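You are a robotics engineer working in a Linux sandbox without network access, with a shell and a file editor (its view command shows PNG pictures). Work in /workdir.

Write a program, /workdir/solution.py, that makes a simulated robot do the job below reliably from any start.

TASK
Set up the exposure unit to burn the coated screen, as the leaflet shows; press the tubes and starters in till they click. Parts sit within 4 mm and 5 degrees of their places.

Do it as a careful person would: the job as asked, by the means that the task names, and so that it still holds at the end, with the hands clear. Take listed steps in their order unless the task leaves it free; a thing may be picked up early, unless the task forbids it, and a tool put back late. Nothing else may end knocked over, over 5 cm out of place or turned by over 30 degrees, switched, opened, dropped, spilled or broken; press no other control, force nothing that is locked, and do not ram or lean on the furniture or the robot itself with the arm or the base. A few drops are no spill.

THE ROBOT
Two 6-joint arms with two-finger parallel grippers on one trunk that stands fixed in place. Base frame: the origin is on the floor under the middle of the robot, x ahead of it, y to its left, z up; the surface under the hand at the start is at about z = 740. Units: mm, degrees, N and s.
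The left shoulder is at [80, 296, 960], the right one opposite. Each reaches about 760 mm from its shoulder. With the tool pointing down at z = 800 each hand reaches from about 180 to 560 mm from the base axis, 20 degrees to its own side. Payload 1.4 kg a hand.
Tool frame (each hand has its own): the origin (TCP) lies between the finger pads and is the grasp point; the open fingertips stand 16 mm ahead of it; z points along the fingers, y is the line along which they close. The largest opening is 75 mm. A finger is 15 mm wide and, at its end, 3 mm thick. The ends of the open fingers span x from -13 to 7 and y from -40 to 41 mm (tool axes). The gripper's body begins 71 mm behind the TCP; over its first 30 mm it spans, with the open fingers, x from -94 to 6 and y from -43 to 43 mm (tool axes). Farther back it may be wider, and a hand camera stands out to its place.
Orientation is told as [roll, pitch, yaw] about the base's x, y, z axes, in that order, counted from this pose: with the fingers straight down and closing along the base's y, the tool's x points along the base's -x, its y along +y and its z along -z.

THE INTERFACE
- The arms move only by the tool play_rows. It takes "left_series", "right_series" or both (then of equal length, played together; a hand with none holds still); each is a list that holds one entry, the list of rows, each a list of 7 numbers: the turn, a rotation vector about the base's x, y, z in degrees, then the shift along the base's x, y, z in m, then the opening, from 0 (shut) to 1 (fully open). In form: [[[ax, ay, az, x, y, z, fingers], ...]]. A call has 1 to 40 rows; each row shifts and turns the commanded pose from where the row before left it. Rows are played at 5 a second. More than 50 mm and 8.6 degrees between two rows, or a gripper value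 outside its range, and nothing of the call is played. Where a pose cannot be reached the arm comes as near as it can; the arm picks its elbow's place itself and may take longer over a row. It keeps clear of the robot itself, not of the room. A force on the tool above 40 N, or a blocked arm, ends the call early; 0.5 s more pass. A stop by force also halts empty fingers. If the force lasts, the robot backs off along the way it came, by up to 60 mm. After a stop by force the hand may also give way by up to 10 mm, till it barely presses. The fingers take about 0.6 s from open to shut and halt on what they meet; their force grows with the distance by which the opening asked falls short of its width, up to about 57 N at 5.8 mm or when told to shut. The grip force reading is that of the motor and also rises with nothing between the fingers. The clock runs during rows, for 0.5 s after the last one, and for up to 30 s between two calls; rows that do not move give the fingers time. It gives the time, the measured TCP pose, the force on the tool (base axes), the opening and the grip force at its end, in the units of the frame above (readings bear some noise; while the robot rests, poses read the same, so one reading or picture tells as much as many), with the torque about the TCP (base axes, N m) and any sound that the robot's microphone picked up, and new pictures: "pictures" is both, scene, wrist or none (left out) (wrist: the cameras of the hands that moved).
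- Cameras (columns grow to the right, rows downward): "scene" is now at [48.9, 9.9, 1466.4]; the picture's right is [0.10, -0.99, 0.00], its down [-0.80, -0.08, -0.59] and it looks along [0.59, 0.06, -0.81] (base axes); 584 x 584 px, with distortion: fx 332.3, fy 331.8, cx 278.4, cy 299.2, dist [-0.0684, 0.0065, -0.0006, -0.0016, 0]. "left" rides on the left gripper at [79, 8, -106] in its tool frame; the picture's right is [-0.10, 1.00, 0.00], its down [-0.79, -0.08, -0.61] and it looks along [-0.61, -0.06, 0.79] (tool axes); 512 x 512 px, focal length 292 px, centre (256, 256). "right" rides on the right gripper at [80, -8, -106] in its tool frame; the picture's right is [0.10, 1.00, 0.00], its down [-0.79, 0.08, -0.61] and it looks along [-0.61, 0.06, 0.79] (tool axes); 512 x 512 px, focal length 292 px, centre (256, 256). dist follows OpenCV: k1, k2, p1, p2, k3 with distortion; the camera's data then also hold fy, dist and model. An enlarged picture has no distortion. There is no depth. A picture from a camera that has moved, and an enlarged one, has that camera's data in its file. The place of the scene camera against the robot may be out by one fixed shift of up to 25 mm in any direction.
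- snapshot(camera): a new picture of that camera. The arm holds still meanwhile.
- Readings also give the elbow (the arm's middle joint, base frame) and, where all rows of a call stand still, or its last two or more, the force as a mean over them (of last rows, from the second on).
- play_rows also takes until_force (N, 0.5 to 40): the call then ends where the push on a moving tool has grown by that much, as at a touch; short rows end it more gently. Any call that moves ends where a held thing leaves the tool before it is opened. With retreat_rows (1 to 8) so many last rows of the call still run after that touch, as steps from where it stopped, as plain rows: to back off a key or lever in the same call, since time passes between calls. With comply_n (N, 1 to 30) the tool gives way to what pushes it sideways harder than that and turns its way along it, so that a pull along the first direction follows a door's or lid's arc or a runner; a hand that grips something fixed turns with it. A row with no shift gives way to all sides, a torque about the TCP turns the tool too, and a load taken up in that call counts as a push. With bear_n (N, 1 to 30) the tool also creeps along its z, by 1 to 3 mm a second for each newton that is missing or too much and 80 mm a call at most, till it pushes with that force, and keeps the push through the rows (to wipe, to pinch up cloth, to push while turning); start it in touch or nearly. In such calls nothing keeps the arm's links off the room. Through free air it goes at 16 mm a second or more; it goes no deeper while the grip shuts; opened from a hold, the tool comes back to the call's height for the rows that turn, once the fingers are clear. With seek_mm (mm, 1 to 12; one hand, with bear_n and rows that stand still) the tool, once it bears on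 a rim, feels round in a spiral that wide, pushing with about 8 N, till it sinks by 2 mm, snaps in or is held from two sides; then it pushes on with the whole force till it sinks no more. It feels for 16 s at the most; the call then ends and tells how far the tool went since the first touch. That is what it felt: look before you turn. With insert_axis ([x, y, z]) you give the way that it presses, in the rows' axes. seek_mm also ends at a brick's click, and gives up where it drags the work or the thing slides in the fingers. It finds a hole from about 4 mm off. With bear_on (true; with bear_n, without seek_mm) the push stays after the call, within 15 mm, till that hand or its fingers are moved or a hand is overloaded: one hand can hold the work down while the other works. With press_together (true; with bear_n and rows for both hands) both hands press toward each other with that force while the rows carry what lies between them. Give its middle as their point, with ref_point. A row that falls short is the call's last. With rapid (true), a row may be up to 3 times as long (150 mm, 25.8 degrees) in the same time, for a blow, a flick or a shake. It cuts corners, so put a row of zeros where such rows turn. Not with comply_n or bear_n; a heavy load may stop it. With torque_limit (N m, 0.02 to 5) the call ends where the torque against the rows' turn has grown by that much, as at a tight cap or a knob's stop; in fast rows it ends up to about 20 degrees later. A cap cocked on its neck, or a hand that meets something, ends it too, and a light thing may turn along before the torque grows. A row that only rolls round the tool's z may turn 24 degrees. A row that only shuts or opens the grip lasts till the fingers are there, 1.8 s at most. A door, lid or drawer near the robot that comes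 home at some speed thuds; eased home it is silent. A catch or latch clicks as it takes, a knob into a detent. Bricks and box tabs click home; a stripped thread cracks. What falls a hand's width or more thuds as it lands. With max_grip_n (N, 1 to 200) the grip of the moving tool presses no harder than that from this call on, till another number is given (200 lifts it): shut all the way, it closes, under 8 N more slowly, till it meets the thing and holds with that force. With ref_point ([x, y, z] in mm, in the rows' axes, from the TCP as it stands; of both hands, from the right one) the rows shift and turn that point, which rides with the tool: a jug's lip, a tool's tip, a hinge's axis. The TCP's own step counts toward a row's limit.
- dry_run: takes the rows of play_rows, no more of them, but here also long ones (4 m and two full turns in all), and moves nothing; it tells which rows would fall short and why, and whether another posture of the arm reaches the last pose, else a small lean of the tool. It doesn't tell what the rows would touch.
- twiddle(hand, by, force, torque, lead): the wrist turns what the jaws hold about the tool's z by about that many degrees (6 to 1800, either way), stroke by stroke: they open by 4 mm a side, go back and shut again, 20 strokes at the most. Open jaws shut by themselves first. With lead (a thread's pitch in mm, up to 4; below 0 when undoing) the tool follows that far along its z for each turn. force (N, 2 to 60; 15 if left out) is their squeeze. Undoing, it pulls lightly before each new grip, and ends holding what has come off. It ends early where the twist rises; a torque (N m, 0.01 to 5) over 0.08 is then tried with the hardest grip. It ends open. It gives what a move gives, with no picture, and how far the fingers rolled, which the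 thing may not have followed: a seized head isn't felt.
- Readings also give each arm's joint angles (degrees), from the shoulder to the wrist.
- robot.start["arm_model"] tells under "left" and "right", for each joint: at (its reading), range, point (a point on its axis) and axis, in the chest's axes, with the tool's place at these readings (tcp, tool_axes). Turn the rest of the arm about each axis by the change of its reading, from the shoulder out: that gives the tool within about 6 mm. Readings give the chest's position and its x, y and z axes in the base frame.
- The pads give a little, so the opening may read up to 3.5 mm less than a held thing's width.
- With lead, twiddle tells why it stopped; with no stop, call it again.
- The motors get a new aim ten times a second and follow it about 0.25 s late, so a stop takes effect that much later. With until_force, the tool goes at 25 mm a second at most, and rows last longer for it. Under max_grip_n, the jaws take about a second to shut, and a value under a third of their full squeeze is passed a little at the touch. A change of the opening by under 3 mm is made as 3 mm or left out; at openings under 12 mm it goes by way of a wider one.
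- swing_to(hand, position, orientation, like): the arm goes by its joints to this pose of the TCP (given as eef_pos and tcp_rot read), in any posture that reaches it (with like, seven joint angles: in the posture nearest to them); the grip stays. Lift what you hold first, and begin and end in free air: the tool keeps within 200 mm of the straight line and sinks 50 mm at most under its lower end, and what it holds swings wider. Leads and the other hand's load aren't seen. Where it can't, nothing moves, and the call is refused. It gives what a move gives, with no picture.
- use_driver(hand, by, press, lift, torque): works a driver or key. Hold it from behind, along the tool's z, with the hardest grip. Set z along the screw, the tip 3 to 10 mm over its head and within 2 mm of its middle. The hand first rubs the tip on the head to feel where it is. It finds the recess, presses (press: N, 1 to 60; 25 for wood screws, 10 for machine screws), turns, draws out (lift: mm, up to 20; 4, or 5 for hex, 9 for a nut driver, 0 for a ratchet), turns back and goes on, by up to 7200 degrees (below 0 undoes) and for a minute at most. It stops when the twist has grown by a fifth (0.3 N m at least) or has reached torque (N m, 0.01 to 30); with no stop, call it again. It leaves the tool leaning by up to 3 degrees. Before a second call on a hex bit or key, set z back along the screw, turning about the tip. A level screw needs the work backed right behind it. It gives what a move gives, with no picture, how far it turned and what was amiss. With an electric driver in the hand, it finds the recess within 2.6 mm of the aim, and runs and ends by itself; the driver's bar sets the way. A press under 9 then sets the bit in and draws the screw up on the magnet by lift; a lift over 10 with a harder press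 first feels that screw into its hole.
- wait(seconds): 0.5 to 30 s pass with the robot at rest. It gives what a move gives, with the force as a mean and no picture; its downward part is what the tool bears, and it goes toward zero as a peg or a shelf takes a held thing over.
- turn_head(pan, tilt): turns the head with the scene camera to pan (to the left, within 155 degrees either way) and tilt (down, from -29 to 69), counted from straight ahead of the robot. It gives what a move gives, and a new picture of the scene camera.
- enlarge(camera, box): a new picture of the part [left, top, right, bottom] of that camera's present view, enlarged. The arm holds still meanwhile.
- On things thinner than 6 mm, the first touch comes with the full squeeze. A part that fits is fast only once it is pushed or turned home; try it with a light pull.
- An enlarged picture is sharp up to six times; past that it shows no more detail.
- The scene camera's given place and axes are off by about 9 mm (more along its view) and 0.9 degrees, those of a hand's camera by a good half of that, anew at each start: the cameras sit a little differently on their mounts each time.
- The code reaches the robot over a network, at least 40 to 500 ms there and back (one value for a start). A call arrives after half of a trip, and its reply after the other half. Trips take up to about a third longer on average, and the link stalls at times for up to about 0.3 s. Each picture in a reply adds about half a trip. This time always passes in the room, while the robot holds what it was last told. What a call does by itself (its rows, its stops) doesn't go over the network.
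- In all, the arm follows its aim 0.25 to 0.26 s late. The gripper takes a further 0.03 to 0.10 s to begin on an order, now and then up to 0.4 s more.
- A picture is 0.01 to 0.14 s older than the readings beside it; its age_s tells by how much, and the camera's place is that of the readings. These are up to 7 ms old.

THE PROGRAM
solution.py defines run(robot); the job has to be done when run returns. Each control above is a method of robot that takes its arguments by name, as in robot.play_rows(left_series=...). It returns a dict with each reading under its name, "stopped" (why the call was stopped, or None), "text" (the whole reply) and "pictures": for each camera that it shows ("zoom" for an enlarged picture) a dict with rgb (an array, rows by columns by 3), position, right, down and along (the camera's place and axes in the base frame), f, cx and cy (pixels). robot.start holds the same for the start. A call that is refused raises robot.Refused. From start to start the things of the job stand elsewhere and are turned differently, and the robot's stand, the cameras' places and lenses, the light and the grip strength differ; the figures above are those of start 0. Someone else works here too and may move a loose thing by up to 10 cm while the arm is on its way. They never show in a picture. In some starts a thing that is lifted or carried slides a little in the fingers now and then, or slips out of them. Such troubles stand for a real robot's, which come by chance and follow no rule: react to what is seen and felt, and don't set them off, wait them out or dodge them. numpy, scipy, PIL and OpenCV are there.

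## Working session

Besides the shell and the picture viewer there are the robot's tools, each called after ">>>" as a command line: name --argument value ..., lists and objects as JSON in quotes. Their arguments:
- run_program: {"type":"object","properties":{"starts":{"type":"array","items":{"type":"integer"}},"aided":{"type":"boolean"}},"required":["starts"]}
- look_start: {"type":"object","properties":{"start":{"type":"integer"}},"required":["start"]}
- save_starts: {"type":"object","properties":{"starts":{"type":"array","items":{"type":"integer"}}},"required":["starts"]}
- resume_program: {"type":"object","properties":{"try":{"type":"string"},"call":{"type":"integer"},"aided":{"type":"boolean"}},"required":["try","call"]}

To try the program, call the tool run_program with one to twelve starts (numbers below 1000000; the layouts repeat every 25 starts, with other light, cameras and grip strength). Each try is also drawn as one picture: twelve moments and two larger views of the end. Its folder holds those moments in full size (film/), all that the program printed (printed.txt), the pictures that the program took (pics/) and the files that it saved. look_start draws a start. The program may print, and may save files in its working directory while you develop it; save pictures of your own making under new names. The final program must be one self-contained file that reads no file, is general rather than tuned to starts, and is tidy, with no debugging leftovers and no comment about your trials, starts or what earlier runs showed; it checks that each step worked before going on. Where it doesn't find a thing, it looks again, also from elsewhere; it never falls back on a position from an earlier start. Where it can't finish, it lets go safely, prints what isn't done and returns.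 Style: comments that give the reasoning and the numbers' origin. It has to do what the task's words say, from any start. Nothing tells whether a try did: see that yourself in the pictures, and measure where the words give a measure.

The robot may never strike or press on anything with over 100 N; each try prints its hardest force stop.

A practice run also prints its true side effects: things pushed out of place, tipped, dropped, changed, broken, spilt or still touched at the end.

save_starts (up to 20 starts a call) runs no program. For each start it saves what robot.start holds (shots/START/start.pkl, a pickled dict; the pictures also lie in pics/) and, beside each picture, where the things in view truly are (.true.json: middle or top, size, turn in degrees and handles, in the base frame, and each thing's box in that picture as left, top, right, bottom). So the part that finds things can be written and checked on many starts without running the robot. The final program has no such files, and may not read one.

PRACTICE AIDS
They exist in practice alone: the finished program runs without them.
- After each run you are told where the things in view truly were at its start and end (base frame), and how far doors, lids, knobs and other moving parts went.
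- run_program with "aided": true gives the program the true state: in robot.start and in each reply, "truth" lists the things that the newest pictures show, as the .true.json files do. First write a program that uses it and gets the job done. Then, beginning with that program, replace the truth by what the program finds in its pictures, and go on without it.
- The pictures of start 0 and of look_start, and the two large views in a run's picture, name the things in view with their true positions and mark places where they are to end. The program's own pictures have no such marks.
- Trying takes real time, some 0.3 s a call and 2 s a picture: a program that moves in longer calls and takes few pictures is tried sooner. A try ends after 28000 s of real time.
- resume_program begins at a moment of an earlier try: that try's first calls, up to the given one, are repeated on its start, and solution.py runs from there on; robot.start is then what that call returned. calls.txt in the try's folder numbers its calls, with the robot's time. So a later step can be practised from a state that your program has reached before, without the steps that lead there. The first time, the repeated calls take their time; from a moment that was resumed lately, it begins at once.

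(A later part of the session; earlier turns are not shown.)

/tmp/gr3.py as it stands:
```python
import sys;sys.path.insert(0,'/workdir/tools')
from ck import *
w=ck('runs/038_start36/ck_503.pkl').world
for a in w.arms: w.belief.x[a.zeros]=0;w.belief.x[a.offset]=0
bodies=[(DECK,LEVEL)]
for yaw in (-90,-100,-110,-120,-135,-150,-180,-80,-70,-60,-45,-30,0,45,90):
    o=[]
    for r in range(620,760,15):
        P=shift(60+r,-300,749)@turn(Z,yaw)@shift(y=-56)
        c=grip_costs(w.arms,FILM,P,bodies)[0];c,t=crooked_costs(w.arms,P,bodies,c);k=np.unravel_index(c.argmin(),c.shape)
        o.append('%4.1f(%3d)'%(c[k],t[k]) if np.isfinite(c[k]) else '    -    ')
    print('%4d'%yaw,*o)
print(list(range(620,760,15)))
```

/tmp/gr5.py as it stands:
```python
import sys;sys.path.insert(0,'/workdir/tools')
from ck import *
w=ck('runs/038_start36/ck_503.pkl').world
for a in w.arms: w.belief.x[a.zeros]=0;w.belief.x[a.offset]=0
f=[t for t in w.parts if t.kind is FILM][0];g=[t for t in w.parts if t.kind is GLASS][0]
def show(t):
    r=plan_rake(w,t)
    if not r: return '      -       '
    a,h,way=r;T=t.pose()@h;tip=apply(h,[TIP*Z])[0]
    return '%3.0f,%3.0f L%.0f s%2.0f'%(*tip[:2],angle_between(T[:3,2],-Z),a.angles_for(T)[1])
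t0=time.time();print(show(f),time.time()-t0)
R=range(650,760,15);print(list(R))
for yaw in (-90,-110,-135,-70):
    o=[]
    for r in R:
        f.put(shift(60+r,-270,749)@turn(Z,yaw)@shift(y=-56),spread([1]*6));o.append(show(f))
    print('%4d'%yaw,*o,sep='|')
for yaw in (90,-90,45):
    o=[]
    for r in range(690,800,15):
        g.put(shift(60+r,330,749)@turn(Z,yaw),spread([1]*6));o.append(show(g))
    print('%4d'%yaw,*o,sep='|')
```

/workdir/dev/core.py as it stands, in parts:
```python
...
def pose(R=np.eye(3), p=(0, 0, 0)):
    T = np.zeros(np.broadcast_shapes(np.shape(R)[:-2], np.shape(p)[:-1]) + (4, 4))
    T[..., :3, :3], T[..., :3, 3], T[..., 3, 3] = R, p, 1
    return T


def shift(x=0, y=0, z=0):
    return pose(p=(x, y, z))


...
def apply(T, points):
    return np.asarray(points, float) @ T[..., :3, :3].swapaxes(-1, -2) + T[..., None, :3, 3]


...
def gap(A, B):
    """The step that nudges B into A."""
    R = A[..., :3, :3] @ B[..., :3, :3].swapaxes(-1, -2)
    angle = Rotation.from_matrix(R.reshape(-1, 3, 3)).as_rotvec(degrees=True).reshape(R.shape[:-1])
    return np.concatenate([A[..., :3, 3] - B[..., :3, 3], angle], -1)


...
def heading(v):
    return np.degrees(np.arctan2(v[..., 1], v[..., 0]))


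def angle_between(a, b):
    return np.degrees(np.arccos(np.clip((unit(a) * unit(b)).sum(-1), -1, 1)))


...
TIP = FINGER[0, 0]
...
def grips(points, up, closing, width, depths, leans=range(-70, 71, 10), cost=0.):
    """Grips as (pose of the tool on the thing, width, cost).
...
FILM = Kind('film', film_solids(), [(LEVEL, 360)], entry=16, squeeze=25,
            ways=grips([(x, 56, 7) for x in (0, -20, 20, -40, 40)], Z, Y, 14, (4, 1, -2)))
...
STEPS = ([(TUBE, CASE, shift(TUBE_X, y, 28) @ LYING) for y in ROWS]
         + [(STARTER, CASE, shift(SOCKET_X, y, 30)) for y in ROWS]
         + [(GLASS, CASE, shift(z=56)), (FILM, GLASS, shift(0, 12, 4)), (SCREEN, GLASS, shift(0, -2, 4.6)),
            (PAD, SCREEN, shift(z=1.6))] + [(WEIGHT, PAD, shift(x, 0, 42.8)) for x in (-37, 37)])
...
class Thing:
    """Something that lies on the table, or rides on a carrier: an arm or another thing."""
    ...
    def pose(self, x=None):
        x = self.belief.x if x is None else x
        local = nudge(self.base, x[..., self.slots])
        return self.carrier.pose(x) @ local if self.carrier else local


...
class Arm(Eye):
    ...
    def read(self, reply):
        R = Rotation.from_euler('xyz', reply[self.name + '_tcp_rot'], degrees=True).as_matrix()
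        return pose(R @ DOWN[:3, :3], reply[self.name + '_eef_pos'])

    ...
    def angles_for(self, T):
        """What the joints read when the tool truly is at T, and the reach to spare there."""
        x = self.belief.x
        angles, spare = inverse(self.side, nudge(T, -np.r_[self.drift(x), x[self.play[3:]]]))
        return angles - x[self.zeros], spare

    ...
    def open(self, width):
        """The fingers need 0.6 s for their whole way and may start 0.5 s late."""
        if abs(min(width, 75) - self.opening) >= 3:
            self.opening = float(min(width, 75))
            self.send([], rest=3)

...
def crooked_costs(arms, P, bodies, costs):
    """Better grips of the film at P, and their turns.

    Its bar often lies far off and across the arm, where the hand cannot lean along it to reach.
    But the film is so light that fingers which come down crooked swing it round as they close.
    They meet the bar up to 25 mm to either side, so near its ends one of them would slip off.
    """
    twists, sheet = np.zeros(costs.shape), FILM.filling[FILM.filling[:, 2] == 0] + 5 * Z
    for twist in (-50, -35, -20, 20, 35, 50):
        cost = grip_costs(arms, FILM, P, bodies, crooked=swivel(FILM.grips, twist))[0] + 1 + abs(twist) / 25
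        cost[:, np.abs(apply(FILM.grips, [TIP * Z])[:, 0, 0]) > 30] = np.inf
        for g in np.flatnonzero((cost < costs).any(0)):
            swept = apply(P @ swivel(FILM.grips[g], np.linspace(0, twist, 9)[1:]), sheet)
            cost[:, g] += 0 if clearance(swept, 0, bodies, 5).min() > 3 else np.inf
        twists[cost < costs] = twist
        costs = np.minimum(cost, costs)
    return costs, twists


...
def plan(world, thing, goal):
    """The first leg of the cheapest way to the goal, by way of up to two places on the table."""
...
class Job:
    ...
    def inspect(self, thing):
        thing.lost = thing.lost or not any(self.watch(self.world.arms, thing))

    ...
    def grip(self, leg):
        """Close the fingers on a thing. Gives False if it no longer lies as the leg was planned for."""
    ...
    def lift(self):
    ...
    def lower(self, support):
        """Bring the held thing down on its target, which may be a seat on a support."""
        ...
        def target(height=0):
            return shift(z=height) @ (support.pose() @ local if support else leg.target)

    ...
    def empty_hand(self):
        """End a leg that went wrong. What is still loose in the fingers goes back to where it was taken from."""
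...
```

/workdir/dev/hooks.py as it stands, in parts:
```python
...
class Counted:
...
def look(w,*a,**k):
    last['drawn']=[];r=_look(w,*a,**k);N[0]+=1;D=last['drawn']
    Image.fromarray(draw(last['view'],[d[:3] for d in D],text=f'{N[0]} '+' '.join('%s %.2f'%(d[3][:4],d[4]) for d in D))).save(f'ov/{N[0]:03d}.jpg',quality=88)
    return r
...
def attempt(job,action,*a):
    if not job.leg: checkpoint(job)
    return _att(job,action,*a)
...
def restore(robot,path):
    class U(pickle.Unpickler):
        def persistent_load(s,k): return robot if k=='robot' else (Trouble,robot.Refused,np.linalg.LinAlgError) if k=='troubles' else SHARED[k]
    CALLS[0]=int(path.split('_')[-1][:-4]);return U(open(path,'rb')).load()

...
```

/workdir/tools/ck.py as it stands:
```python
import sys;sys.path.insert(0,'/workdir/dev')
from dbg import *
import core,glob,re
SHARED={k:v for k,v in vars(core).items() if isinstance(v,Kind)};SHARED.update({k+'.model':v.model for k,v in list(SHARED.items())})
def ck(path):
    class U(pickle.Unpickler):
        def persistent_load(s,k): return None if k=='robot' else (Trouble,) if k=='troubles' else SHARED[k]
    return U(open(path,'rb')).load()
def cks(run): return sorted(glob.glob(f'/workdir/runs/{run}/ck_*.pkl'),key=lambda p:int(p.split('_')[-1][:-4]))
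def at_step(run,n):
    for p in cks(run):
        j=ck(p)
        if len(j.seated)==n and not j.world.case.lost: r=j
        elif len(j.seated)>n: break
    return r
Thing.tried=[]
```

```bash
cd /workdir && head -75 runs/040_start36/log.txt | cut -c1-165
```

```text
>> rake film c503 10:57:38
    r c504 t806 at [ 296.4 -386.  1205.9] lag [ 1.9 -1.1  0.4] [-0.4  0.7 -0.8  0.3  0.5  0.1] sp61 F [ 1.  1. -1.] w 0.0
    l c505 t811 at [ 300.1  385.2 1204.1] lag [-1.7  0.8  2.3] [ 0.4  0.3 -1.   0.8 -0.1  0.1] sp62 F [ 1.  1. -3.] w 31.8
    r c506 t817 at [ 715.3 -286.9  798.5] lag [ 2.4  0.3 -1.2] [-0.   0.8 -1.4  0.6  0.2  0.3] sp42 F [-0. -1.  0.] w 0.0
  look1 right film True sc [0.84] n 350 innov [ 0.5  0.5  0.6  0.  -0.1  0.3] moved [ 0.3  0.3  0.3 -0.  -0.1  0.2]
    r c508 t818 at [ 718.  -285.1  778.9] lag [ 2.1  2.1 -2.1] [ 0.2  0.8 -1.   0.1  0.1  0.2] sp40 F [ 6.  1. -1.] w 0.0
       miss [-0.3  1.9 -0.7 -0.  -0.2  0.1]
  look2 right film True sc [0.83] n 316 innov [-0.2 -0.1  0.3  0.1  0.   0.2] moved [-0.   0.   0.1  0.  -0.   0. ]
    r c510 t820 at [ 719.3 -281.6  772.5] lag [ 0.4  0.5 -4.3] [ 0.   0.7 -0.4 -0.1  0.1  0.3] sp40 F [-2.  0.  2.] w 0.0
       miss [-1.6 -1.7 -2.2 -0.   0.2 -0.1]
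    r c511 t821 at [ 718.3 -281.9  763.3] lag [-0.2 -0.9 -4.3] [-0.1  0.7 -0.7  0.4  0.1  0.3] sp41 F [-0. -0.  1.] w 0.0
       miss [-0.5 -1.4 -0.  -0.1  0.3 -0.1]
    r c512 t822 at [ 716.9 -284.6  757.2] lag [ 0.6  0.5 -3.1] [ 0.1  0.8 -1.1  0.7 -0.1  0.1] sp41 F [-8.  0.  1.] w 0.0
       miss [ 0.8  1.4  1.1  0.1 -0.1 -0.1]
    r c513 t824 at [ 671.6 -286.   757.2] lag [-2.5 -0.8 -2.2] [-0.   0.  -0.2  1.1 -0.2 -0.3] sp88 F [ 3.  0. -0.] w 0.0
       miss [-3.9 -1.4  0.6  0.1  0.5 -0.4]
    r c514 t825 at [ 667.9 -285.9  790.8] lag [ 1.  -1.   4.2] [-0.1 -0.4 -0.3  0.5 -0.1 -0.3] sp89 F [ 4. -0. -3.] w 0.0
       miss [-0.7 -1.6  7.   0.2 -0.5 -0.5]
>> inspect film c514 10:57:53
    r c515 t827 at [ 666.8 -286.4  790.1] lag [ 2.1 -0.5  4.9] [-0.  -0.3 -0.6  0.6 -0.1 -0.3] sp90 F [ 2.  1. -0.] w 74.8
    r c516 t830 at [ 580.3 -252.2  837.5] lag [3.  0.6 5.9] [-0.  -0.2 -0.8  0.4  0.1 -0.4] sp66 F [ 0. -1. -2.] w 74.8
  look3 right film True sc [0.86] n 457 innov [ 8.3  5.6 -0.1 -0.   0.1 -5.6] moved [ 8.1  5.4 -0.  -0.   0.1 -5.6]
<< inspect None
<< rake None
>> rake film c517 10:57:57
    r c518 t834 at [ 580.8 -251.7  839.1] lag [2.5 0.1 4.3] [-0.1 -0.2 -0.6  0.2  0.1 -0.1] sp66 F [ 2.  0. -1.] w 0.0
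    r c519 t837 at [ 673.7 -284.   810. ] lag [ 0.3 -1.6 -4. ] [-0.2  0.6 -0.3 -0.1  0.3 -0.4] sp77 F [ 3.  0. -1.] w 0.0
  look4 right film True sc [0.82] n 421 innov [ 1.1 -0.6 -1.1 -0.3  0.  -0.4] moved [ 0.5 -0.3 -0.2 -0.1  0.  -0.2]
    r c521 t839 at [ 669.6 -284.5  777.2] lag [ 1.5 -3.  -2.7] [-0.2  0.6 -0.6  0.  -0.1 -0.2] sp79 F [-2. -0.  2.] w 0.0
       miss [ 1.4 -1.4  1.5 -0.4 -0.2 -0.2]
  look5 right film True sc [0.82] n 397 innov [ 0.  -0.5 -0.4  0.   0.1 -0.1] moved [-0.  -0.2 -0.1 -0.   0.  -0. ]
    r c523 t840 at [ 670.1 -286.6  768.4] lag [ 2.4 -2.9 -0.9] [-0.3  0.5 -0.7 -0.2  0.1 -0.1] sp78 F [-8.  1.  3.] w 0.0
       miss [ 0.8  0.2  1.9  0.  -0.3  0.2]
    r c524 t841 at [ 671.3 -287.   762.8] lag [ 2.1 -2.3 -0.4] [-0.2  0.4 -0.4 -0.4  0.1  0. ] sp77 F [-3.  0.  2.] w 0.0
       miss [-0.3  0.6  0.6 -0.1 -0.2  0.1]
    r c525 t842 at [ 672.  -286.7  760.7] lag [ 1.1 -2.  -2.8] [-0.2  0.6 -0.5 -0.2  0.1  0.2] sp78 F [0. 1. 1.] w 0.0
       miss [-0.9  0.3 -2.4 -0.   0.4  0.1]
    r c526 t844 at [ 629.8 -292.5  762.6] lag [-7.3 -0.  -7. ] [-0.2  0.2  0.2  1.7  0.4  0.4] sp124 F [ 2. -1. -1.] w 0.0
       miss [-8.5  1.8 -4.7  0.2  2.1  0.4]
    r c527 t845 at [ 621.9 -290.6  793.4] lag [ 0.5 -1.8  2.4] [-0.3 -0.2 -0.4  0.7  0.4  0.4] sp127 F [ 4.  0. -2.] w 0.0
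       miss [-1.2  0.1  4.8  0.1  0.1  0.3]
>> inspect film c527 10:58:07
    r c528 t847 at [ 620.4 -290.7  792.3] lag [ 2.  -1.7  3.5] [-0.2 -0.2 -0.5  0.4  0.2  0.1] sp127 F [ 2.  1. -0.] w 74.8
    r c529 t852 at [ 539.6 -254.5  837.5] lag [ 1.6 -1.3  3.1] [-0.2 -0.3 -0.1 -0.   0.1  0.4] sp105 F [2. 0. 0.] w 74.8
  look6 right film False sc [0.21, 0.22] n 542 innov [  9.8   5.4  12.5   0.7  -2.5 -12.2] moved [0. 0. 0. 0. 0. 0.]
    r c531 t859 at [ 569.3 -294.5  848. ] lag [ 1.  -2.3 -2.2] [-0.3  0.7 -0.6  0.3  0.4 -0.1] sp74 F [-5.  2.  1.] w 74.8
  look7 right film True sc [0.93] n 416 innov [ 36.4   8.7  -0.8   0.2   0.1 -10.2] moved [ 35.5   8.5  -0.2   0.2   0.2 -10.2]
<< inspect None
<< rake None
CHECKPOINT 532
>> advance 0 c532 10:58:16
>> overviews c532 10:58:16
<< overviews .
>> carry Leg(right 10.6 last=True lean 40) glass c532 10:58:17
>> grip Leg(right 10.6 last=True lean 40) c532 10:58:17
    r c533 t862 at [ 569.2 -295.   848. ] lag [ 1.1 -1.8 -2.2] [-0.2  0.6 -0.5  0.1  0.1 -0.1] sp74 F [ 3. -1. -1.] w 59.8
    r c534 t868 at [ 623.8 -300.5  810.6] lag [ 1.   0.3 -2.5] [ 0.   0.7 -0.8  0.3  0.2  0.4] sp30 F [-2.  0. -1.] w 59.8
  look8 right film True sc [0.81] n 459 innov [ 2.1  2.  -0.5 -0.1 -0.4  0.1] moved [ 1.1  0.8 -0.1 -0.1 -0.2  0.1]
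       displacement 1.4
    r c536 t869 at [ 630.7 -287.8  784.3] lag [ 2.6 -1.4 -1.8] [-0.1  0.9 -1.2  0.3  0.1  0.1] sp29 F [-6.  0.  0.] w 59.8
       miss [ 1.6 -1.9  0.9 -0.  -0.1 -0.4]
  look9 right film True sc [0.77, 0.78] n 445 innov [ 0.5  0.8  0.  -0.  -0.   0. ] moved [ 0.2  0.2  0.   0.  -0.  -0. ]
       displacement 1.7
    r c538 t870 at [ 634.5 -287.1  776.3] lag [ 3.  -1.  -2.3] [-0.   0.6 -0.6 -0.6 -0.3 -0.5] sp26 F [-5.  1.  1.] w 59.8
       miss [ 0.4  0.3 -0.4 -0.1 -0.1 -0.5]
    r c539 t871 at [ 639.8 -285.   772.7] lag [-0.3 -1.1 -5.8] [-0.1  1.3 -1.5  0.9  0.  -0. ] sp27 F [-8.  1.  1.] w 59.8
       miss [-3.3 -0.2 -3.8  0.1  1.   0.4]
    r c540 t872 at [ 636.1 -284.2  761.1] lag [ 1.1 -0.8 -2.4] [-0.1  1.1 -1.8  1.1  0.1  0.1] sp26 F [-12.   2.   1.] w 59.8
       miss [ 1.5  0.2  3.5 -0.  -0.4  0.2]
    r c541 t876 at [ 638.5 -284.2  761.4] lag [-1.3 -0.8 -2.7] [-0.1  0.6 -0.8  0.8  0.   0. ] sp24 F [ 1. -0.  0.] w 13.4
<< grip True
>> lift c541 10:58:29
    r c542 t878 at [ 633.8 -283.6  772. ] lag [ 5.6 -1.4  9.1] [-0.1 -0.3 -1.3  0.4  0.1  0.1] sp22 F [ 8. -2. -3.] w 13.4
       miss [ 4.5 -0.6 11.8 -0.1 -1.5 -0. ]
    r c543 t879 at [ 639.3 -284.6  794.5] lag [ 4.2 -1.   8.1] [-0.2 -0.3 -0.9  0.3  0.4  0.1] sp21 F [-2.  0. -2.] w 13.4
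```

```bash
cd /workdir && cat > dev/res.py <<'E'
import sys;sys.path.insert(0,'/workdir/dev')
import hooks,core
from hooks import *
Thing.tried=[]
def run(robot):
    robot=Counted(robot);job=restore(robot,'/workdir/runs/038_start36/ck_503.pkl');w=job.world
    for t in w.parts: t.tried=[]
    film=[t for t in w.parts if t.kind is FILM][0];P0=film.pose();glass=job.seated[-1]
    for i in range(5):
        leg=plan(w,film,glass.pose()@STEPS[7][2])
        if not leg: print('no plan');break
        T=film.pose()@leg.approach
        print(i,film.pose()[:3,3].round(),round(heading(film.pose()[:3,0])),apply(leg.hold,[TIP*Z]).round(),gap(leg.approach,leg.hold)[5].round(),'lean %.0f sp %.0f'%(angle_between(T[:3,2],-Z),leg.arm.angles_for(T)[1]),end=' ')
        try:
            if not job.grip(leg): print('moved');continue
            print('w',leg.arm.width)
            job.lift();job.leg.target=film.pose()
            # put it back as it lay, by swinging the hand the other way
            leg.target=shift(z=-32)@film.pose();leg.target[2,3]=749
            job.lower(None);w.look(leg.arm,film)
            print('   after',film.pose()[:3,3].round(),round(heading(film.pose()[:3,0])))
            break
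        except Trouble as t:
            print(t);job.empty_hand();job.inspect(film);film.tried.append(leg.grip)
    job.attempt(job.rest)
E
cp dev/res.py solution.py
```

```text
(no output)
```

>>> resume_program --try "038_start36" --call 503

```text
start 36: the program ran to its end; ended at 877 s after 48 calls; force stops 0; side effects: none; picture: runs/041_start36/film.png
truly, at the start (base frame, mm): exposure case middle [627.0, -7.0, 772.0], turned -180.0 degrees; glass plate middle [652.0, 316.0, 764.0], turned -90.0 degrees; film positive middle [650.0, -243.0, 755.0], turned -96.0 degrees; coated screen middle [453.0, 454.0, 759.0], turned -76.0 degrees; pressure pad middle [651.0, -419.0, 772.0], turned -127.0 degrees; steel weight middle [487.0, 327.0, 767.0], turned -177.0 degrees; steel weight middle [421.0, 200.0, 767.0], turned -97.0 degrees; lamp tube middle [436.0, -247.0, 761.0], turned -90.0 degrees; lamp starter middle [443.0, -399.0, 759.0], turned 75.0 degrees; lamp tube middle [485.0, -208.0, 760.0], turned -83.0 degrees; lamp starter middle [393.0, -438.0, 755.0], turned 168.0 degrees; lamp tube middle [532.0, -246.0, 761.0], turned -90.0 degrees; lamp starter middle [480.0, -358.0, 759.0], turned 90.0 degrees; glass board middle [577.0, 317.0, 744.0], turned -90.0 degrees; lamp board middle [577.0, -311.0, 750.0], turned -90.0 degrees
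truly, at the end (base frame, mm): exposure case middle [485.0, -25.0, 772.0], turned 179.0 degrees; glass plate middle [486.0, -27.0, 811.0], turned 179.0 degrees; film positive middle [713.0, -198.0, 755.0], turned -153.0 degrees; coated screen middle [453.0, 454.0, 759.0], turned -76.0 degrees; pressure pad middle [650.0, -419.0, 772.0], turned -127.0 degrees; steel weight middle [487.0, 327.0, 767.0], turned -177.0 degrees; steel weight middle [421.0, 200.0, 767.0], turned -97.0 degrees; lamp tube middle [510.0, 19.0, 768.0], turned 179.0 degrees; lamp starter middle [407.0, -70.0, 770.0], turned 82.0 degrees; lamp tube middle [509.0, -26.0, 768.0], turned 179.0 degrees; lamp starter middle [408.0, 20.0, 770.0], turned -10.0 degrees; lamp tube middle [509.0, -71.0, 768.0], turned 179.0 degrees; lamp starter middle [407.0, -25.0, 770.0], turned 171.0 degrees
0 [ 650. -243.  748.] -95 [[ 2. 56.  8.]] -50.0 lean 50 sp 18 the fingers missed the film
1 [ 650. -243.  748.] -95 [[22. 56.  8.]] -50.0 lean 50 sp 18 moved
2 [ 665. -220.  747.] -119 [[22. 56.  8.]] -35.0 lean 50 sp 31 w 13.4
   after [ 712. -201.  748.] -152
```

```bash
cd /workdir && cat > /tmp/e.py <<'E'
import sys;sys.path.insert(0,"/workdir/tools");from ed import *
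f='src/80_planning.py'
sub(f,'''    They meet the bar up to 25 mm to either side, so near its ends one of them would slip off.
    """
    twists, sheet = np.zeros(costs.shape), FILM.filling[FILM.filling[:, 2] == 0] + 5 * Z
''','''    They meet the bar up to 25 mm to either side, so near its ends one of them would slip off, and
    if they also lean far, their edges are ramps that ride over it.
    """
    twists, sheet = np.zeros(costs.shape), FILM.filling[FILM.filling[:, 2] == 0] + 5 * Z
    aside, lean = np.abs(apply(FILM.grips, [TIP * Z])[:, 0, 0]), angle_between(FILM.grips[:, :3, 2], -Z)
''')
sub(f,"cost[:, np.abs(apply(FILM.grips, [TIP * Z])[:, 0, 0]) > 30] = np.inf","cost[:, (aside > 30) | (lean + abs(twist) > 92)] = np.inf")
E
python /tmp/e.py && python tools/build.py && python /tmp/gr3.py | cut -c1-70; python /tmp/gr5.py | head -3; cat tools/build.py; python -m pyflakes dev/core.py 2>&1 | head
```

```text
1939 lines
 -90 10.0( 50)     -         -         -         -         -         -
-100  6.8(-35)  8.9(-35)     -         -         -         -         -
-110  6.0(-35)  6.4(-35)  7.4(-35) 10.8(-35)     -         -         -
-120  5.4(-35)  6.0(-35)  6.4(-35)  7.0(-35)  9.1(-35)     -         -
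-135  3.7(  0)  4.0(  0)  5.2(  0)  6.1(-20)  6.7(-35)  8.1(-35)     -
-150  2.5(  0)  2.7(  0)  3.4(  0)  3.7(  0)  4.2(  0)  5.9(  0) 10.4(
-180  2.0(  0)  2.5(  0)  2.6(  0)  2.8(  0)  3.6(  0)  3.7(  0)  4.1(
 -80  6.8( 35)  8.9( 35)     -         -         -         -         -
 -70  6.0( 35)  6.4( 35)  7.4( 35) 10.8( 35)     -         -         -
 -60  5.4( 35)  6.0( 35)  6.4( 35)  7.0( 35)  9.1( 35)     -         -
 -45  3.7(  0)  4.0(  0)  5.2(  0)  6.1( 20)  6.7( 35)  8.1( 35)     -
 -30  2.5(  0)  2.7(  0)  3.4(  0)  3.7(  0)  4.2(  0)  5.9(  0) 10.4(
   0  2.0(  0)  2.5(  0)  2.6(  0)  2.8(  0)  3.6(  0)  3.7(  0)  4.1(
  45  3.7(  0)  4.0(  0)  5.2(  0)  6.1(-20)  6.7(-35)  8.1(-35)     -
  90 10.0( 50)     -         -         -         -         -         -
[620, 635, 650, 665, 680, 695, 710, 725, 740, 755]
 31, 76 L45 s56 0.24313855171203613
[650, 665, 680, 695, 710, 725, 740, 755]
 -90| 34, 74 L45 s50| 34, 74 L45 s35| 34, 80 L55 s40| 34, 80 L55 s25| 34, 80 L55 s10|      -       |      -       |      -       
import glob,sys
src='\n\n'.join(open(f).read().rstrip('\n')+'\n' for f in sorted(glob.glob('/workdir/src/*.py'))).replace('"""\n\n\nimport','"""\nimport')
open('/workdir/dev/core.py','w').write(src)
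if 'final' in sys.argv: open('/workdir/solution.py','w').write(src)
print(len(src.splitlines()),'lines')
python3.13: No module named pyflakes
```

```bash
cd /workdir && for f in runs/02[4-8]_start*/log.txt runs/03[5-8]_start*/log.txt; do awk -v F=${f:5:12} '/>> lift/{n=0} /^    [lr] c/{n++; last=$0} /^!!/ && /slipped out/ && !s[NR-1]{print F, $2, n, substr(last,1,50)} /^!!/{s[NR]=1}' $f; done; ls runs | grep -cE "^0(2[4-8]|3[5-8])_"
```

```text
025_start13/ lower 3     r c385 t576 at [379.4 150.2 877.2] lag [ 7.2  
027_start12/ lower 3     l c632 t1006 at [409.9 268.6 847.6] lag [  60.
028_start29/ lower 5     r c108 t208 at [366.1  54.6 849.3] lag [-0.8 -
028_start30/ lower 5     r c113 t182 at [460.2 -95.7 838.8] lag [ 0.6  
028_start30/ lower 3     r c421 t541 at [ 440.5 -371.9  830. ] lag [ 25
028_start38/ lower 5     r c109 t202 at [447.8  51.2 838.7] lag [1.5 2.
035_start29/ lower 5     r c104 t198 at [367.1  49.6 850.5] lag [-1.9  
035_start29/ lower 6     r c378 t622 at [408.2  -2.8 858. ] lag [ 0.2  
035_start30/ lower 5     r c133 t201 at [460.5 -96.8 836.9] lag [-1.7  
035_start38/ lower 5     r c113 t199 at [449.2  51.3 841.4] lag [0.  0.
035_start38/ lower 5     l c287 t465 at [531.8  57.2 847.6] lag [ 0.5  
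035_start38/ lower 5     l c489 t767 at [339.2  93.2 867.2] lag [ 0.5 -
035_start38/ lower 5     r c552 t883 at [384.9 117.5 877.9] lag [1.5 0.
035_start38/ lower 5     l c625 t997 at [472.2  77.7 859.4] lag [ 1.5 -
035_start38/ lower 5     l c728 t1154 at [414.9  96.8 891.3] lag [ 2.2 
035_start38/ lower 6     l c796 t1254 at [416.1 109.2 886. ] lag [ 1.5 
038_start39/ lift 2     r c560 t920 at [ 673.9 -382.1  837.3] lag [2.8
038_start52/ lower 3     l c539 t873 at [472.3 242.6 868.9] lag [  56.1
038_start53/ lower 3     r c425 t661 at [ 538.1 -198.7  873. ] lag [-95
038_start53/ lower 3     l c492 t751 at [500.9 334.9 857.5] lag [  15.9
038_start54/ lower 3     r c177 t245 at [ 438.  -404.6  832.2] lag [-36
038_start54/ lower 3     l c559 t763 at [419.5 266.6 829.3] lag [ -65.6
40
```

```bash
cd /workdir && cat src/00_head.py src/40_vision.py src/50_finding.py
```

```text
"""Sets up the exposure unit: three tubes, three starters, glass, film, screen, pad and two weights.

Everything is found by laying the edges of solid models on the cameras' pictures. The same fits
keep correcting the arms' and cameras' errors, so that the hands can close in to about a millimetre.
Each part is gripped, looked at in the hand, lowered into its guides and checked: tubes and starters
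by their click, all others by a look. After any trouble the hand is emptied, what is missing is
searched for again, and the step is tried anew.
"""
# ------------------------------------------------------------------------------------------------
# Vision: a model's pose in a camera's frame is found by laying its edges on those of the picture.
# ------------------------------------------------------------------------------------------------

def tone(rgb):
    """Log brightness, log red over green and log green over blue; 12 levels calm the dark pixels."""
    return np.log(np.asarray(rgb, np.float32) + 12) @ np.float32([[1 / 3, 1, 0], [1 / 3, -1, 1], [1 / 3, 0, -1]])


# For each pair of materials: the step of tone that their edge should show, in units of its spread.
# Where that is under 1.3 the step may have either sign, and any change of brightness will do.
_TONES = tone([colour for colour, _, _ in MATERIALS.values()])
_VARIANCES = np.square([(brightness, .07 * hue, .1 * hue) for _, brightness, hue in MATERIALS.values()])
STEP_SPREAD = np.sqrt(_VARIANCES[:, None] + _VARIANCES[None])
STEP = (_TONES[:, None] - _TONES[None]) / STEP_SPREAD
CONTRAST = norm(STEP, axis=2)
SIGNED = CONTRAST > 1.3
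DIRECTIONS = 24  # into which edges are sorted for the coarse search


def sorted_direction(normals):
    return np.round(heading(normals) * DIRECTIONS / 360).astype(int) % DIRECTIONS


class View:
    """A picture without distortion. `given` is the camera's pose as the robot tells it."""

    def __init__(self, picture):
        self.rgb, self.f, self.size = picture['rgb'], picture['f'], np.array(picture['rgb'].shape[1::-1])
        self.centre = np.array([picture['cx'], picture['cy']]) - .5  # pixels' middles at whole numbers
        if 'dist' in picture:
            lens, ideal = (np.array([[self.f, 0, self.centre[0]], [0, fy, self.centre[1]], [0, 0, 1]])
                           for fy in (picture['fy'], self.f))
            self.rgb = cv2.undistort(self.rgb, lens, np.array(picture['dist'], float), None, ideal)
        self.smooth = cv2.GaussianBlur(self.rgb.astype(np.float32), (0, 0), .8)
        u, _, v = np.linalg.svd(np.c_[picture['right'], picture['down'], picture['along']])
        self.given = pose(u @ v, picture['position'])
        self.maps = {}

    def pixel(self, points):
        return self.centre + self.f * points[..., :2] / np.maximum(points[..., 2:], 1)

    def ray(self, pixels):
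        return unit(np.c_[(pixels - self.centre) / self.f, np.ones(len(pixels))])

    def linearise(self, M, points):
        """The pixels of a model's points at pose M, and how they move as M is nudged."""
        arms = points @ M[:3, :3].T
        seen = arms + M[:3, 3]
        moves = np.concatenate([np.broadcast_to(np.eye(3), (len(points), 3, 3)),
                                np.radians(1) * np.cross(np.eye(3), arms[:, None])], 1)
        slopes = (moves[..., :2] - moves[..., 2:] * (seen[:, :2] / seen[:, 2:])[:, None]) / seen[:, 2, None, None]
        return self.pixel(seen), self.f * slopes.transpose(0, 2, 1)

    def samples(self, model, M, others, spacing):
        """Points on the model's visible edges, some pixels apart, with what lies on either side."""
        eye = inv(M)[:3, 3]
        facing = np.einsum('ekj,ej->ek', model.normals, eye - model.edges[:, 0]) > 0
        crease = facing.all(1) & (model.normals.prod(1).sum(1) < .75)  # a gentler one does not show
        ends = apply(M, model.edges)
        edge = np.flatnonzero(((facing.sum(1) == 1) | crease) & (ends[..., 2].max(1) > 25))
        lengths = np.minimum(norm(np.diff(self.pixel(ends[edge]), axis=1)[:, 0], axis=1), 1500) / spacing
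        counts = np.diff(np.floor(np.r_[0, np.cumsum(lengths)] + .5)).astype(int)
        edge = np.repeat(edge, counts)
        part = (np.arange(len(edge)) - np.repeat(np.cumsum(counts) - counts, counts) + .5) / np.repeat(counts, counts)
        along = model.edges[edge, 1] - model.edges[edge, 0]
        points = model.edges[edge, 0] + along * part[:, None]
        seen = apply(M, points)
        pixels = self.pixel(seen)
        bodies = [(model, M), *others]
        keep = np.flatnonzero((seen[:, 2] > 25) & (pixels > 3).all(1) & (pixels < self.size - 4).all(1))
        keep = keep[cast(bodies, unit(seen[keep]))[0] > norm(seen[keep], axis=1) - .5]
        edge, along, points, pixels = edge[keep], along[keep], points[keep], pixels[keep]
        normals = unit(self.pixel(apply(M, points + .1 * unit(along))) - pixels + 1e-12)[:, ::-1] * (-1, 1)
        rays = self.ray(np.vstack([pixels + 1.5 * normals, pixels - 1.5 * normals]))
        _, body, stuff, faces = cast(bodies, rays)
        sights = rays @ self.given[:3, :3].T
        ground = self.given[:2, 3] + sights[:, :2] * (TABLE - self.given[2, 3]) / np.minimum(sights[:, 2:], -1e-6)
        stuff[(body < 0) & (np.abs(ground - (600, 0)) > (400, 750)).any(1)] = MATERIAL['room']
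        # Bare metal looks brown where it mirrors the table, and grey where it mirrors the room.
        rising = (rays - 2 * faces * (rays * faces).sum(1, keepdims=True)) @ self.given[2, :3] > -.1
        for brown, grey in (('mirror', 'steel'), ('cap', 'chrome')):
            stuff[(stuff == MATERIAL[brown]) & rising] = MATERIAL[grey]
        stuff, faces = stuff.reshape(2, -1), faces.reshape(2, -1, 3)
        own = (body == 0).reshape(2, -1).any(0)  # else the edge is that of something in front
        keep = own & ((stuff[0] != stuff[1]) | (faces.prod(0).sum(1) < .75))
        # A rounded edge shows a little inside the sharp one, and as a crease it is blurred.
        both, radius = model.normals[edge].sum(1), model.rounding[edge]
        outward = unit(np.cross(along, eye - points))
        outward *= np.sign((outward * both).sum(1, keepdims=True))
        points = points + radius[:, None] * (np.where(crease[edge, None], unit(both), outward) - both)
        weights = np.clip(CONTRAST[stuff[0], stuff[1]] / 3, .2, 1) * np.where(crease[edge] & (radius > 0), .5, 1)
        # Long edges of one direction must not outvote the few that fix a tube's place along itself.
        direction = sorted_direction(normals) % (DIRECTIONS // 2)
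        weights *= np.minimum(1, .2 * keep.sum() / np.bincount(direction, keep)[direction].clip(1))
        normals = normals * np.where(stuff[0] < stuff[1], -1, 1)[:, None]
        return points[keep], normals[keep], np.sort(stuff, 0)[::-1, keep], weights[keep]

    def peaks(self, pixels, normals, pairs, reach):
        """How well the picture's edges along each normal suit the pair of materials, and where they lie."""
        steps = np.arange(-reach - 3, reach + 4)
        lines = pixels[:, None] + steps[:, None] * normals[:, None]
        sideways = normals[:, None, ::-1] * (1.5, -1.5)
        colours = sum(cv2.remap(self.smooth, np.float32(lines + k * sideways), None, cv2.INTER_LINEAR,
                                borderMode=cv2.BORDER_REPLICATE) for k in (-1, 0, 1)) / 3
        slopes = norm(colours[:, 2:] - colours[:, :-2], axis=2)
        before, slope, after = slopes[:, 1:-3], slopes[:, 2:-2], slopes[:, 3:-1]
        peak = (slope >= before) & (slope > after)
        places = steps[3:-3] + peak * .5 * (before - after) / np.minimum(before - 2 * slope + after, -1e-6)
        strength = np.tanh(slope / (colours[:, 3:-3].mean(2) + 25) / .16)  # a step of a sixth is a clear edge
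        tones, pairs = tone(colours), tuple(pairs)
        step = (tones[:, 5:-1] - tones[:, 1:-5]) / STEP_SPREAD[pairs][:, None]
        alike = (step * STEP[pairs][:, None]).sum(2) / (norm(step, axis=2) * CONTRAST[pairs][:, None] + 1e-6)
        return peak * strength * np.where(SIGNED[pairs][:, None], np.clip((alike - .15) / .5, 0, 1), 1), places

    def response(self, scale, first, second, direction):
        """A shrunk map, 0 to 1, of the edges between two materials that run in one direction."""
        key = scale, first, second, direction
        if scale not in self.maps:
            tones = tone(cv2.resize(self.smooth, None, fx=1 / scale, fy=1 / scale, interpolation=cv2.INTER_AREA))
            self.maps[scale] = [cv2.Sobel(tones, -1, dx, 1 - dx) / 4 for dx in (1, 0)]
        pair = first, second
        if key[:3] not in self.maps:
            # Full marks go to 0.4 of the expected step, or to a change of brightness by a quarter.
            gauge = STEP[pair] / STEP_SPREAD[pair] / CONTRAST[pair] ** 2 / .4 if SIGNED[pair] else X / .25
            self.maps[key[:3]] = [slope @ np.float32(gauge) for slope in self.maps[scale]]
        if key not in self.maps:
            dx, dy = self.maps[key[:3]]
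            c, s = np.float32([f(direction * 2 * np.pi / DIRECTIONS) for f in (np.cos, np.sin)])
            across = dx * c + dy * s
            sharp = np.clip((across if SIGNED[pair] else np.abs(across)) - 1.2 * np.abs(dy * c - dx * s), 0, 1)
            self.maps[key] = .3 * sharp + .7 * cv2.blur(cv2.dilate(sharp, np.ones((3, 3), np.uint8)), (3, 3))
        return self.maps[key]


class Fit:
    """A pose M in the camera's frame; score is the share of the model's edges that the picture bears out.

    info and pull are the normal equations of the picture alone, for a step from M.
    """

    def __init__(self, M, score=0., count=0, info=None, pull=None):
        self.M, self.score, self.count, self.info, self.pull = M, score, count, info, pull


def search(view, model, M, root, others, tries=120):
    """Likely poses around M, best first; root @ root.T is the covariance of M.

    Shapes of the outline are drawn at random, and each is slid over the picture as a whole.
    """
    points, normals, pairs, weights = view.samples(model, M, others, 6)
    if len(points) < 12:
        return
    few = np.linspace(0, len(points) - 1, min(len(points), 220)).astype(int)
    points, normals, pairs, weights = points[few], normals[few], pairs[:, few], np.float32(weights[few])
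    slopes = view.linearise(M, points)[1] @ root
    slide = slopes.mean(0)
    cov = slide @ slide.T + np.eye(2) / 2
    gain = slide.T @ inv(cov)
    reshape = np.eye(6) - gain @ slide
    bend = np.sqrt((np.einsum('ni,nij->nj', normals, slopes @ reshape) ** 2).sum(1).mean())
    span = 2.7 * np.sqrt(cov.diagonal().max())
    scale = int(np.clip(np.ceil(max(span / 30, bend / 2.5)), 2, 6))
    r = int(min(span / scale + 1, 45))
    keys, which = np.unique(np.c_[pairs.T, sorted_direction(normals)], axis=0, return_inverse=True)
    maps = np.stack([view.response(scale, *key) for key in keys])
    border, last = 2 * r + 1, np.array(maps.shape[:0:-1])
    padded = np.pad(maps, ((0, 0), (border, border), (border, border)), constant_values=.25)
    windows = sliding_window_view(padded, (border, border), axis=(1, 2))
    slides = np.stack(np.meshgrid(*[np.arange(-r, r + 1) * scale] * 2), -1)
    unlikely = np.einsum('abi,ij,abj->ab', slides, inv(cov), slides)
    random, found = np.random.default_rng(0), []
    tries = int(np.clip(tries * (bend / scale / 2) ** 2, 4, tries))
    for k in range(tries * 3 // 2):
        z = reshape @ random.normal(size=6)
        z = 1.2 * z * (k > 0) if k < tries else found[k % 3][1] + .4 * z  # the last third polish the best
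        pixels = view.pixel(apply(nudge(M, root @ z), points))
        cells = np.clip(np.round((pixels + .5) / scale - .5).astype(int), -r - 1, last + r) + r + 1
        scores = np.tensordot(weights / weights.sum(), windows[which.ravel(), cells[:, 1], cells[:, 0]], 1)
        scores = scores - .006 * (unlikely + z @ z)
        best = np.unravel_index(scores.argmax(), scores.shape)
        found.append((scores[best], z, gain @ slides[best], pixels + slides[best]))
        found.sort(key=lambda entry: -entry[0])
    given = []
    for _, z, extra, pixels in found:
        if all(np.abs(pixels - other).max() > 3 * scale for other in given):
            given.append(pixels)
            z = z + extra
            for _ in range(2):
                now, slopes = view.linearise(nudge(M, root @ z), points)
                A = (slopes @ root).reshape(-1, 6)
                z = z + np.linalg.solve(A.T @ A + np.eye(6) * len(points) * .05, A.T @ (pixels - now).ravel())
            yield nudge(M, root @ z), scale


def refine(view, model, M, expected, root, others, reaches, spacing=5):
    """Pull the model's edges onto the picture's, looking so many pixels to either side."""
    for reach in reaches:
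        points, normals, pairs, weights = view.samples(model, M, others, spacing)
        if len(points) < 12:
            return Fit(M)
        start, rows = view.pixel(apply(M, points)), np.arange(len(points))
        strengths, places = view.peaks(start, normals, pairs, reach)
        for tolerance in np.geomspace(reach / 1.6, max(reach / 5, .7), 5):
            pixels, slopes = view.linearise(M, points)
            slopes = np.einsum('ni,nij->nj', normals, slopes)
            misses = places - ((pixels - start) * normals).sum(1)[:, None]
            likely = strengths * np.exp(-.5 * (misses / tolerance) ** 2)
            best = likely.argmax(1)
            trusted = slopes * (likely[rows, best] * weights / (2 * tolerance) ** 2)[:, None]
            info = trusted.T @ slopes
            pull = trusted.T @ misses[rows, best] + info @ gap(M, expected)
            M = nudge(expected, root @ np.linalg.solve(root.T @ info @ root + np.eye(6), root.T @ pull))
    score = (strengths * np.exp(-.5 * (misses / 1.2) ** 2)).max(1) @ weights / weights.sum()
    return Fit(M, score, len(points), info, pull - info @ gap(M, expected))


def locate(view, model, expected, cov, others=(), starts=3):
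    """The best fit of a model that is expected at a pose with that covariance."""
    root = np.linalg.cholesky(cov + 1e-6 * np.eye(6))
    fits = [refine(view, model, M, expected, root, others, (2 * scale + 1, 4), 7)
            for _, (M, scale) in zip(range(starts), search(view, model, expected, root, others))]
    best = max(fits, key=lambda fit: fit.score, default=Fit(expected))
    return refine(view, model, best.M, expected, root, others, (4, 3))
# ------------------------------------------------------------------------------------------------
# Finding things anywhere on the table, in a picture that is redrawn as if taken straight down.
# ------------------------------------------------------------------------------------------------

STRAIGHT_DOWN = np.c_[-Y, -X, -Z]  # the axes of the redrawn picture
BACKDROP = Model([(block(-4000, 4000, -4000, 4000, 2000, 2001), 'room')])  # of no particular colour


def overhead(views, camera, region):
    """One view, at 1 mm a pixel, of the region (x0, x1, y0, y1) from views taken at one true camera pose.

    The first view is the whole picture; the others are enlargements, each with its own exposure.
    """
    x0, x1, y0, y1 = region
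    eye = camera[:3, 3]
    f, size = eye[2] - TABLE, (int(y1 - y0), int(x1 - x0))
    centre = np.array([y1 - eye[1], x1 - eye[0]])
    to_rays = camera[:3, :3].T @ STRAIGHT_DOWN @ np.array([[1, 0, -centre[0]], [0, 1, -centre[1]], [0, 0, f]])
    total, shares, whole = 0, 0, None
    for view in views:
        warp = np.array([[view.f, 0, view.centre[0]], [0, view.f, view.centre[1]], [0, 0, 1]]) @ to_rays
        feather = np.float32(np.outer(*(np.hanning(n) for n in view.size[::-1])))
        rgb, share = (cv2.warpPerspective(image, warp, size, flags=cv2.INTER_LINEAR | cv2.WARP_INVERSE_MAP)
                      for image in (np.float32(view.rgb), feather))
        if whole is None:
            whole, share = rgb, share * 1e-4
        elif share.max() > .01:
            rgb *= whole[share > .01].mean(0) / rgb[share > .01].mean(0)
        total, shares = total + rgb * share[..., None], shares + share[..., None]
    rgb = np.uint8(np.clip(total / np.maximum(shares, 1e-12), 0, 255))
    right, down, along, position = (views[0].given @ inv(camera) @ pose(STRAIGHT_DOWN, eye))[:3].T
    return View(dict(rgb=rgb, f=f, cx=centre[0] + .5, cy=centre[1] + .5, position=position, right=right, down=down, along=along))


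def scan(top, model, rests, behind):
    """The likeliest poses of a model in an overhead view's frame; rests are its poses at x = y = 0.

    Seen straight down, a thing that slides over the table keeps its outline, but for the way its
    upright sides show. So one outline serves for a patch of some 350 mm.
    """
    scale = int(np.clip(model.radius / 15, 2, 6))  # larger things leave more slack between two yaws
    to_camera, found = inv(pose(STRAIGHT_DOWN, (0, 0, TABLE + top.f))), []
    patches = np.ceil(top.size / 350).astype(int)
    half = (top.size / patches / scale / 2).astype(int) + 1
    for index in np.ndindex(*patches):
        middle = (np.array(index) + .5) * top.size / patches
        best, which = np.zeros(2 * half[::-1], np.float32), np.zeros(2 * half[::-1], int)
        for k, rest in enumerate(rests):
            M = to_camera @ rest
            M[:2, 3] = (middle - top.centre) * M[2, 3] / top.f
            points, normals, pairs, weights = top.samples(model, M, behind, 2 * scale)
            corners = np.round((top.pixel(apply(M, points)) + .5) / scale - .5).astype(int) - half
            scores = np.zeros_like(best)
            for corner, pair, direction, weight in zip(corners, pairs.T, sorted_direction(normals), weights):
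                edges = top.response(scale, *pair, direction)
                (left, up), (right, down) = np.maximum(corner, 0), np.minimum(corner + 2 * half, edges.shape[::-1])
                scores[up - corner[1]:down - corner[1], left - corner[0]:right - corner[0]] += \
                    edges[up:down, left:right] * np.float32(weight / weights.sum())
            which[scores > best] = k
            best = np.maximum(best, scores)
        peaks = np.argwhere((best >= cv2.dilate(best, np.ones((9, 9), np.uint8))) & (best > .2))
        for row, column in peaks:
            M = to_camera @ rests[which[row, column]]
            M[:2, 3] = (middle + (np.array([column, row]) - half) * scale - top.centre) * M[2, 3] / top.f
            found.append((best[row, column], M))
    top.maps.clear()
    return [M for _, M in sorted(found, key=lambda entry: -entry[0])]


def stencils(top, evidence, outside, yaws):
    """Poses at which a shape best has evidence (-1 to 1) for it within 25 mm of its outline, and none as far outside.

    outside(u, v) is the distance from the shape, with u to the right and v toward the robot. Each
    pose comes with the share of full marks that it got, and lies 300 mm to the side of the others.
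    """
    evidence = cv2.resize(np.float32(evidence), None, fx=.5, fy=.5, interpolation=cv2.INTER_AREA)
    u, v = np.meshgrid(*[np.arange(-120, 121) * 2] * 2)
    scores = []
    for c, s in zip(np.cos(np.radians(yaws)), np.sin(np.radians(yaws))):
        distance = outside(c * u - s * v, s * u + c * v)
        marks = np.float32(-np.sign(distance) * (np.abs(distance) < 25))
        scores.append(cv2.filter2D(evidence, -1, marks / np.abs(marks).sum(), borderType=cv2.BORDER_CONSTANT))
    scores = np.array(scores)
    while True:
        k, row, column = np.unravel_index(scores.argmax(), scores.shape)
        middle = 2 * np.array([column, row]) + .5 - top.centre
        yield pose(STRAIGHT_DOWN.T, (*middle, top.f)) @ turn(Z, yaws[k] - 90), scores.max()
        scores[:, :, max(column - 150, 0):column + 150] = 0


def grained_boards(top, free):
    """The left and right board in an overhead view's frame. Their grain runs across the table's."""
    brightness = cv2.GaussianBlur(np.ascontiguousarray(tone(top.rgb)[..., 0]), (0, 0), 1.2)
    grain = np.float32(cv2.medianBlur(np.uint8(np.clip(np.abs(cv2.Sobel(brightness, -1, 1, 0)) * 1500, 0, 255)), 7))
    level = 2.5 * np.percentile(grain, 25) + 1  # a quarter of the view is surely bare table
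    # A board is 300 by 340 mm; with their blur and shadow its sides seem 11 mm farther out.
    found = stencils(top, free * np.clip(grain / level - 1, -1, 1),
                     lambda u, v: np.maximum(np.abs(u) - 163, np.abs(v) - 173), np.arange(-12, 13))
    return sorted((shift(*-M[:2, 3] * 9 / top.f) @ M for M, _ in itertools.islice(found, 2)), key=lambda M: M[0, 3])


def white_leaflet(top, free):
    """The leaflet's foot in an overhead view's frame, or None. Paper is as bright as wood, and far less red."""
    tones = tone(top.smooth)
    tones -= np.median(tones, (0, 1))
    paper = np.where((tones[..., 0] > -.2) & (tones[..., 1:].sum(2) < -.25), 1, -1)
    before_robot = np.abs(np.arange(top.size[0]) - top.size[0] / 2) < 500  # laundry lies farther out
    M, score = next(stencils(top, free * paper * before_robot,
                             lambda u, v: np.where(v > -60, np.maximum(np.abs(u) - 218, v), 99), np.arange(-30, 31, 2)))
    return M if score > .35 else None
```

```bash
cd /workdir && cat > tools/lint.py <<'E'
import ast,re,collections
s=open('/workdir/dev/core.py').read();t=ast.parse(s)
use=collections.Counter([n.id for n in ast.walk(t) if isinstance(n,ast.Name) and isinstance(n.ctx,ast.Load)]+[n.attr for n in ast.walk(t) if isinstance(n,ast.Attribute) and isinstance(n.ctx,ast.Load)])
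for n in ast.walk(t):
    names=[n.name] if isinstance(n,(ast.FunctionDef,ast.ClassDef)) else [(a.asname or a.name).split('.')[0] for a in n.names] if isinstance(n,(ast.Import,ast.ImportFrom)) else [n.id] if isinstance(n,ast.Name) and isinstance(n.ctx,ast.Store) else [n.attr] if isinstance(n,ast.Attribute) and isinstance(n.ctx,ast.Store) else []
    for x in names:
        if not use[x] and x not in('_','__init__','run'): print('unused',x,n.lineno)
    if isinstance(n,ast.FunctionDef):
        loads={m.id for m in ast.walk(n) if isinstance(m,ast.Name) and isinstance(m.ctx,ast.Load)}
        for x in [a.arg for a in n.args.args]+[m.id for m in ast.walk(n) if isinstance(m,ast.Name) and isinstance(m.ctx,ast.Store)]:
            if x not in loads and x not in('_','self'): print('unused local',n.name,x)
for i,l in enumerate(s.splitlines(),1):
    if len(l)>130: print('long',i,len(l))
for m in re.findall(r"'(\w+)': \(\(",s):
    if s.count("'%s'"%m)<2: print('material',m)
E
python tools/lint.py; python tools/build.py final
```

```text
unused local rest failures
material wood
1939 lines
```

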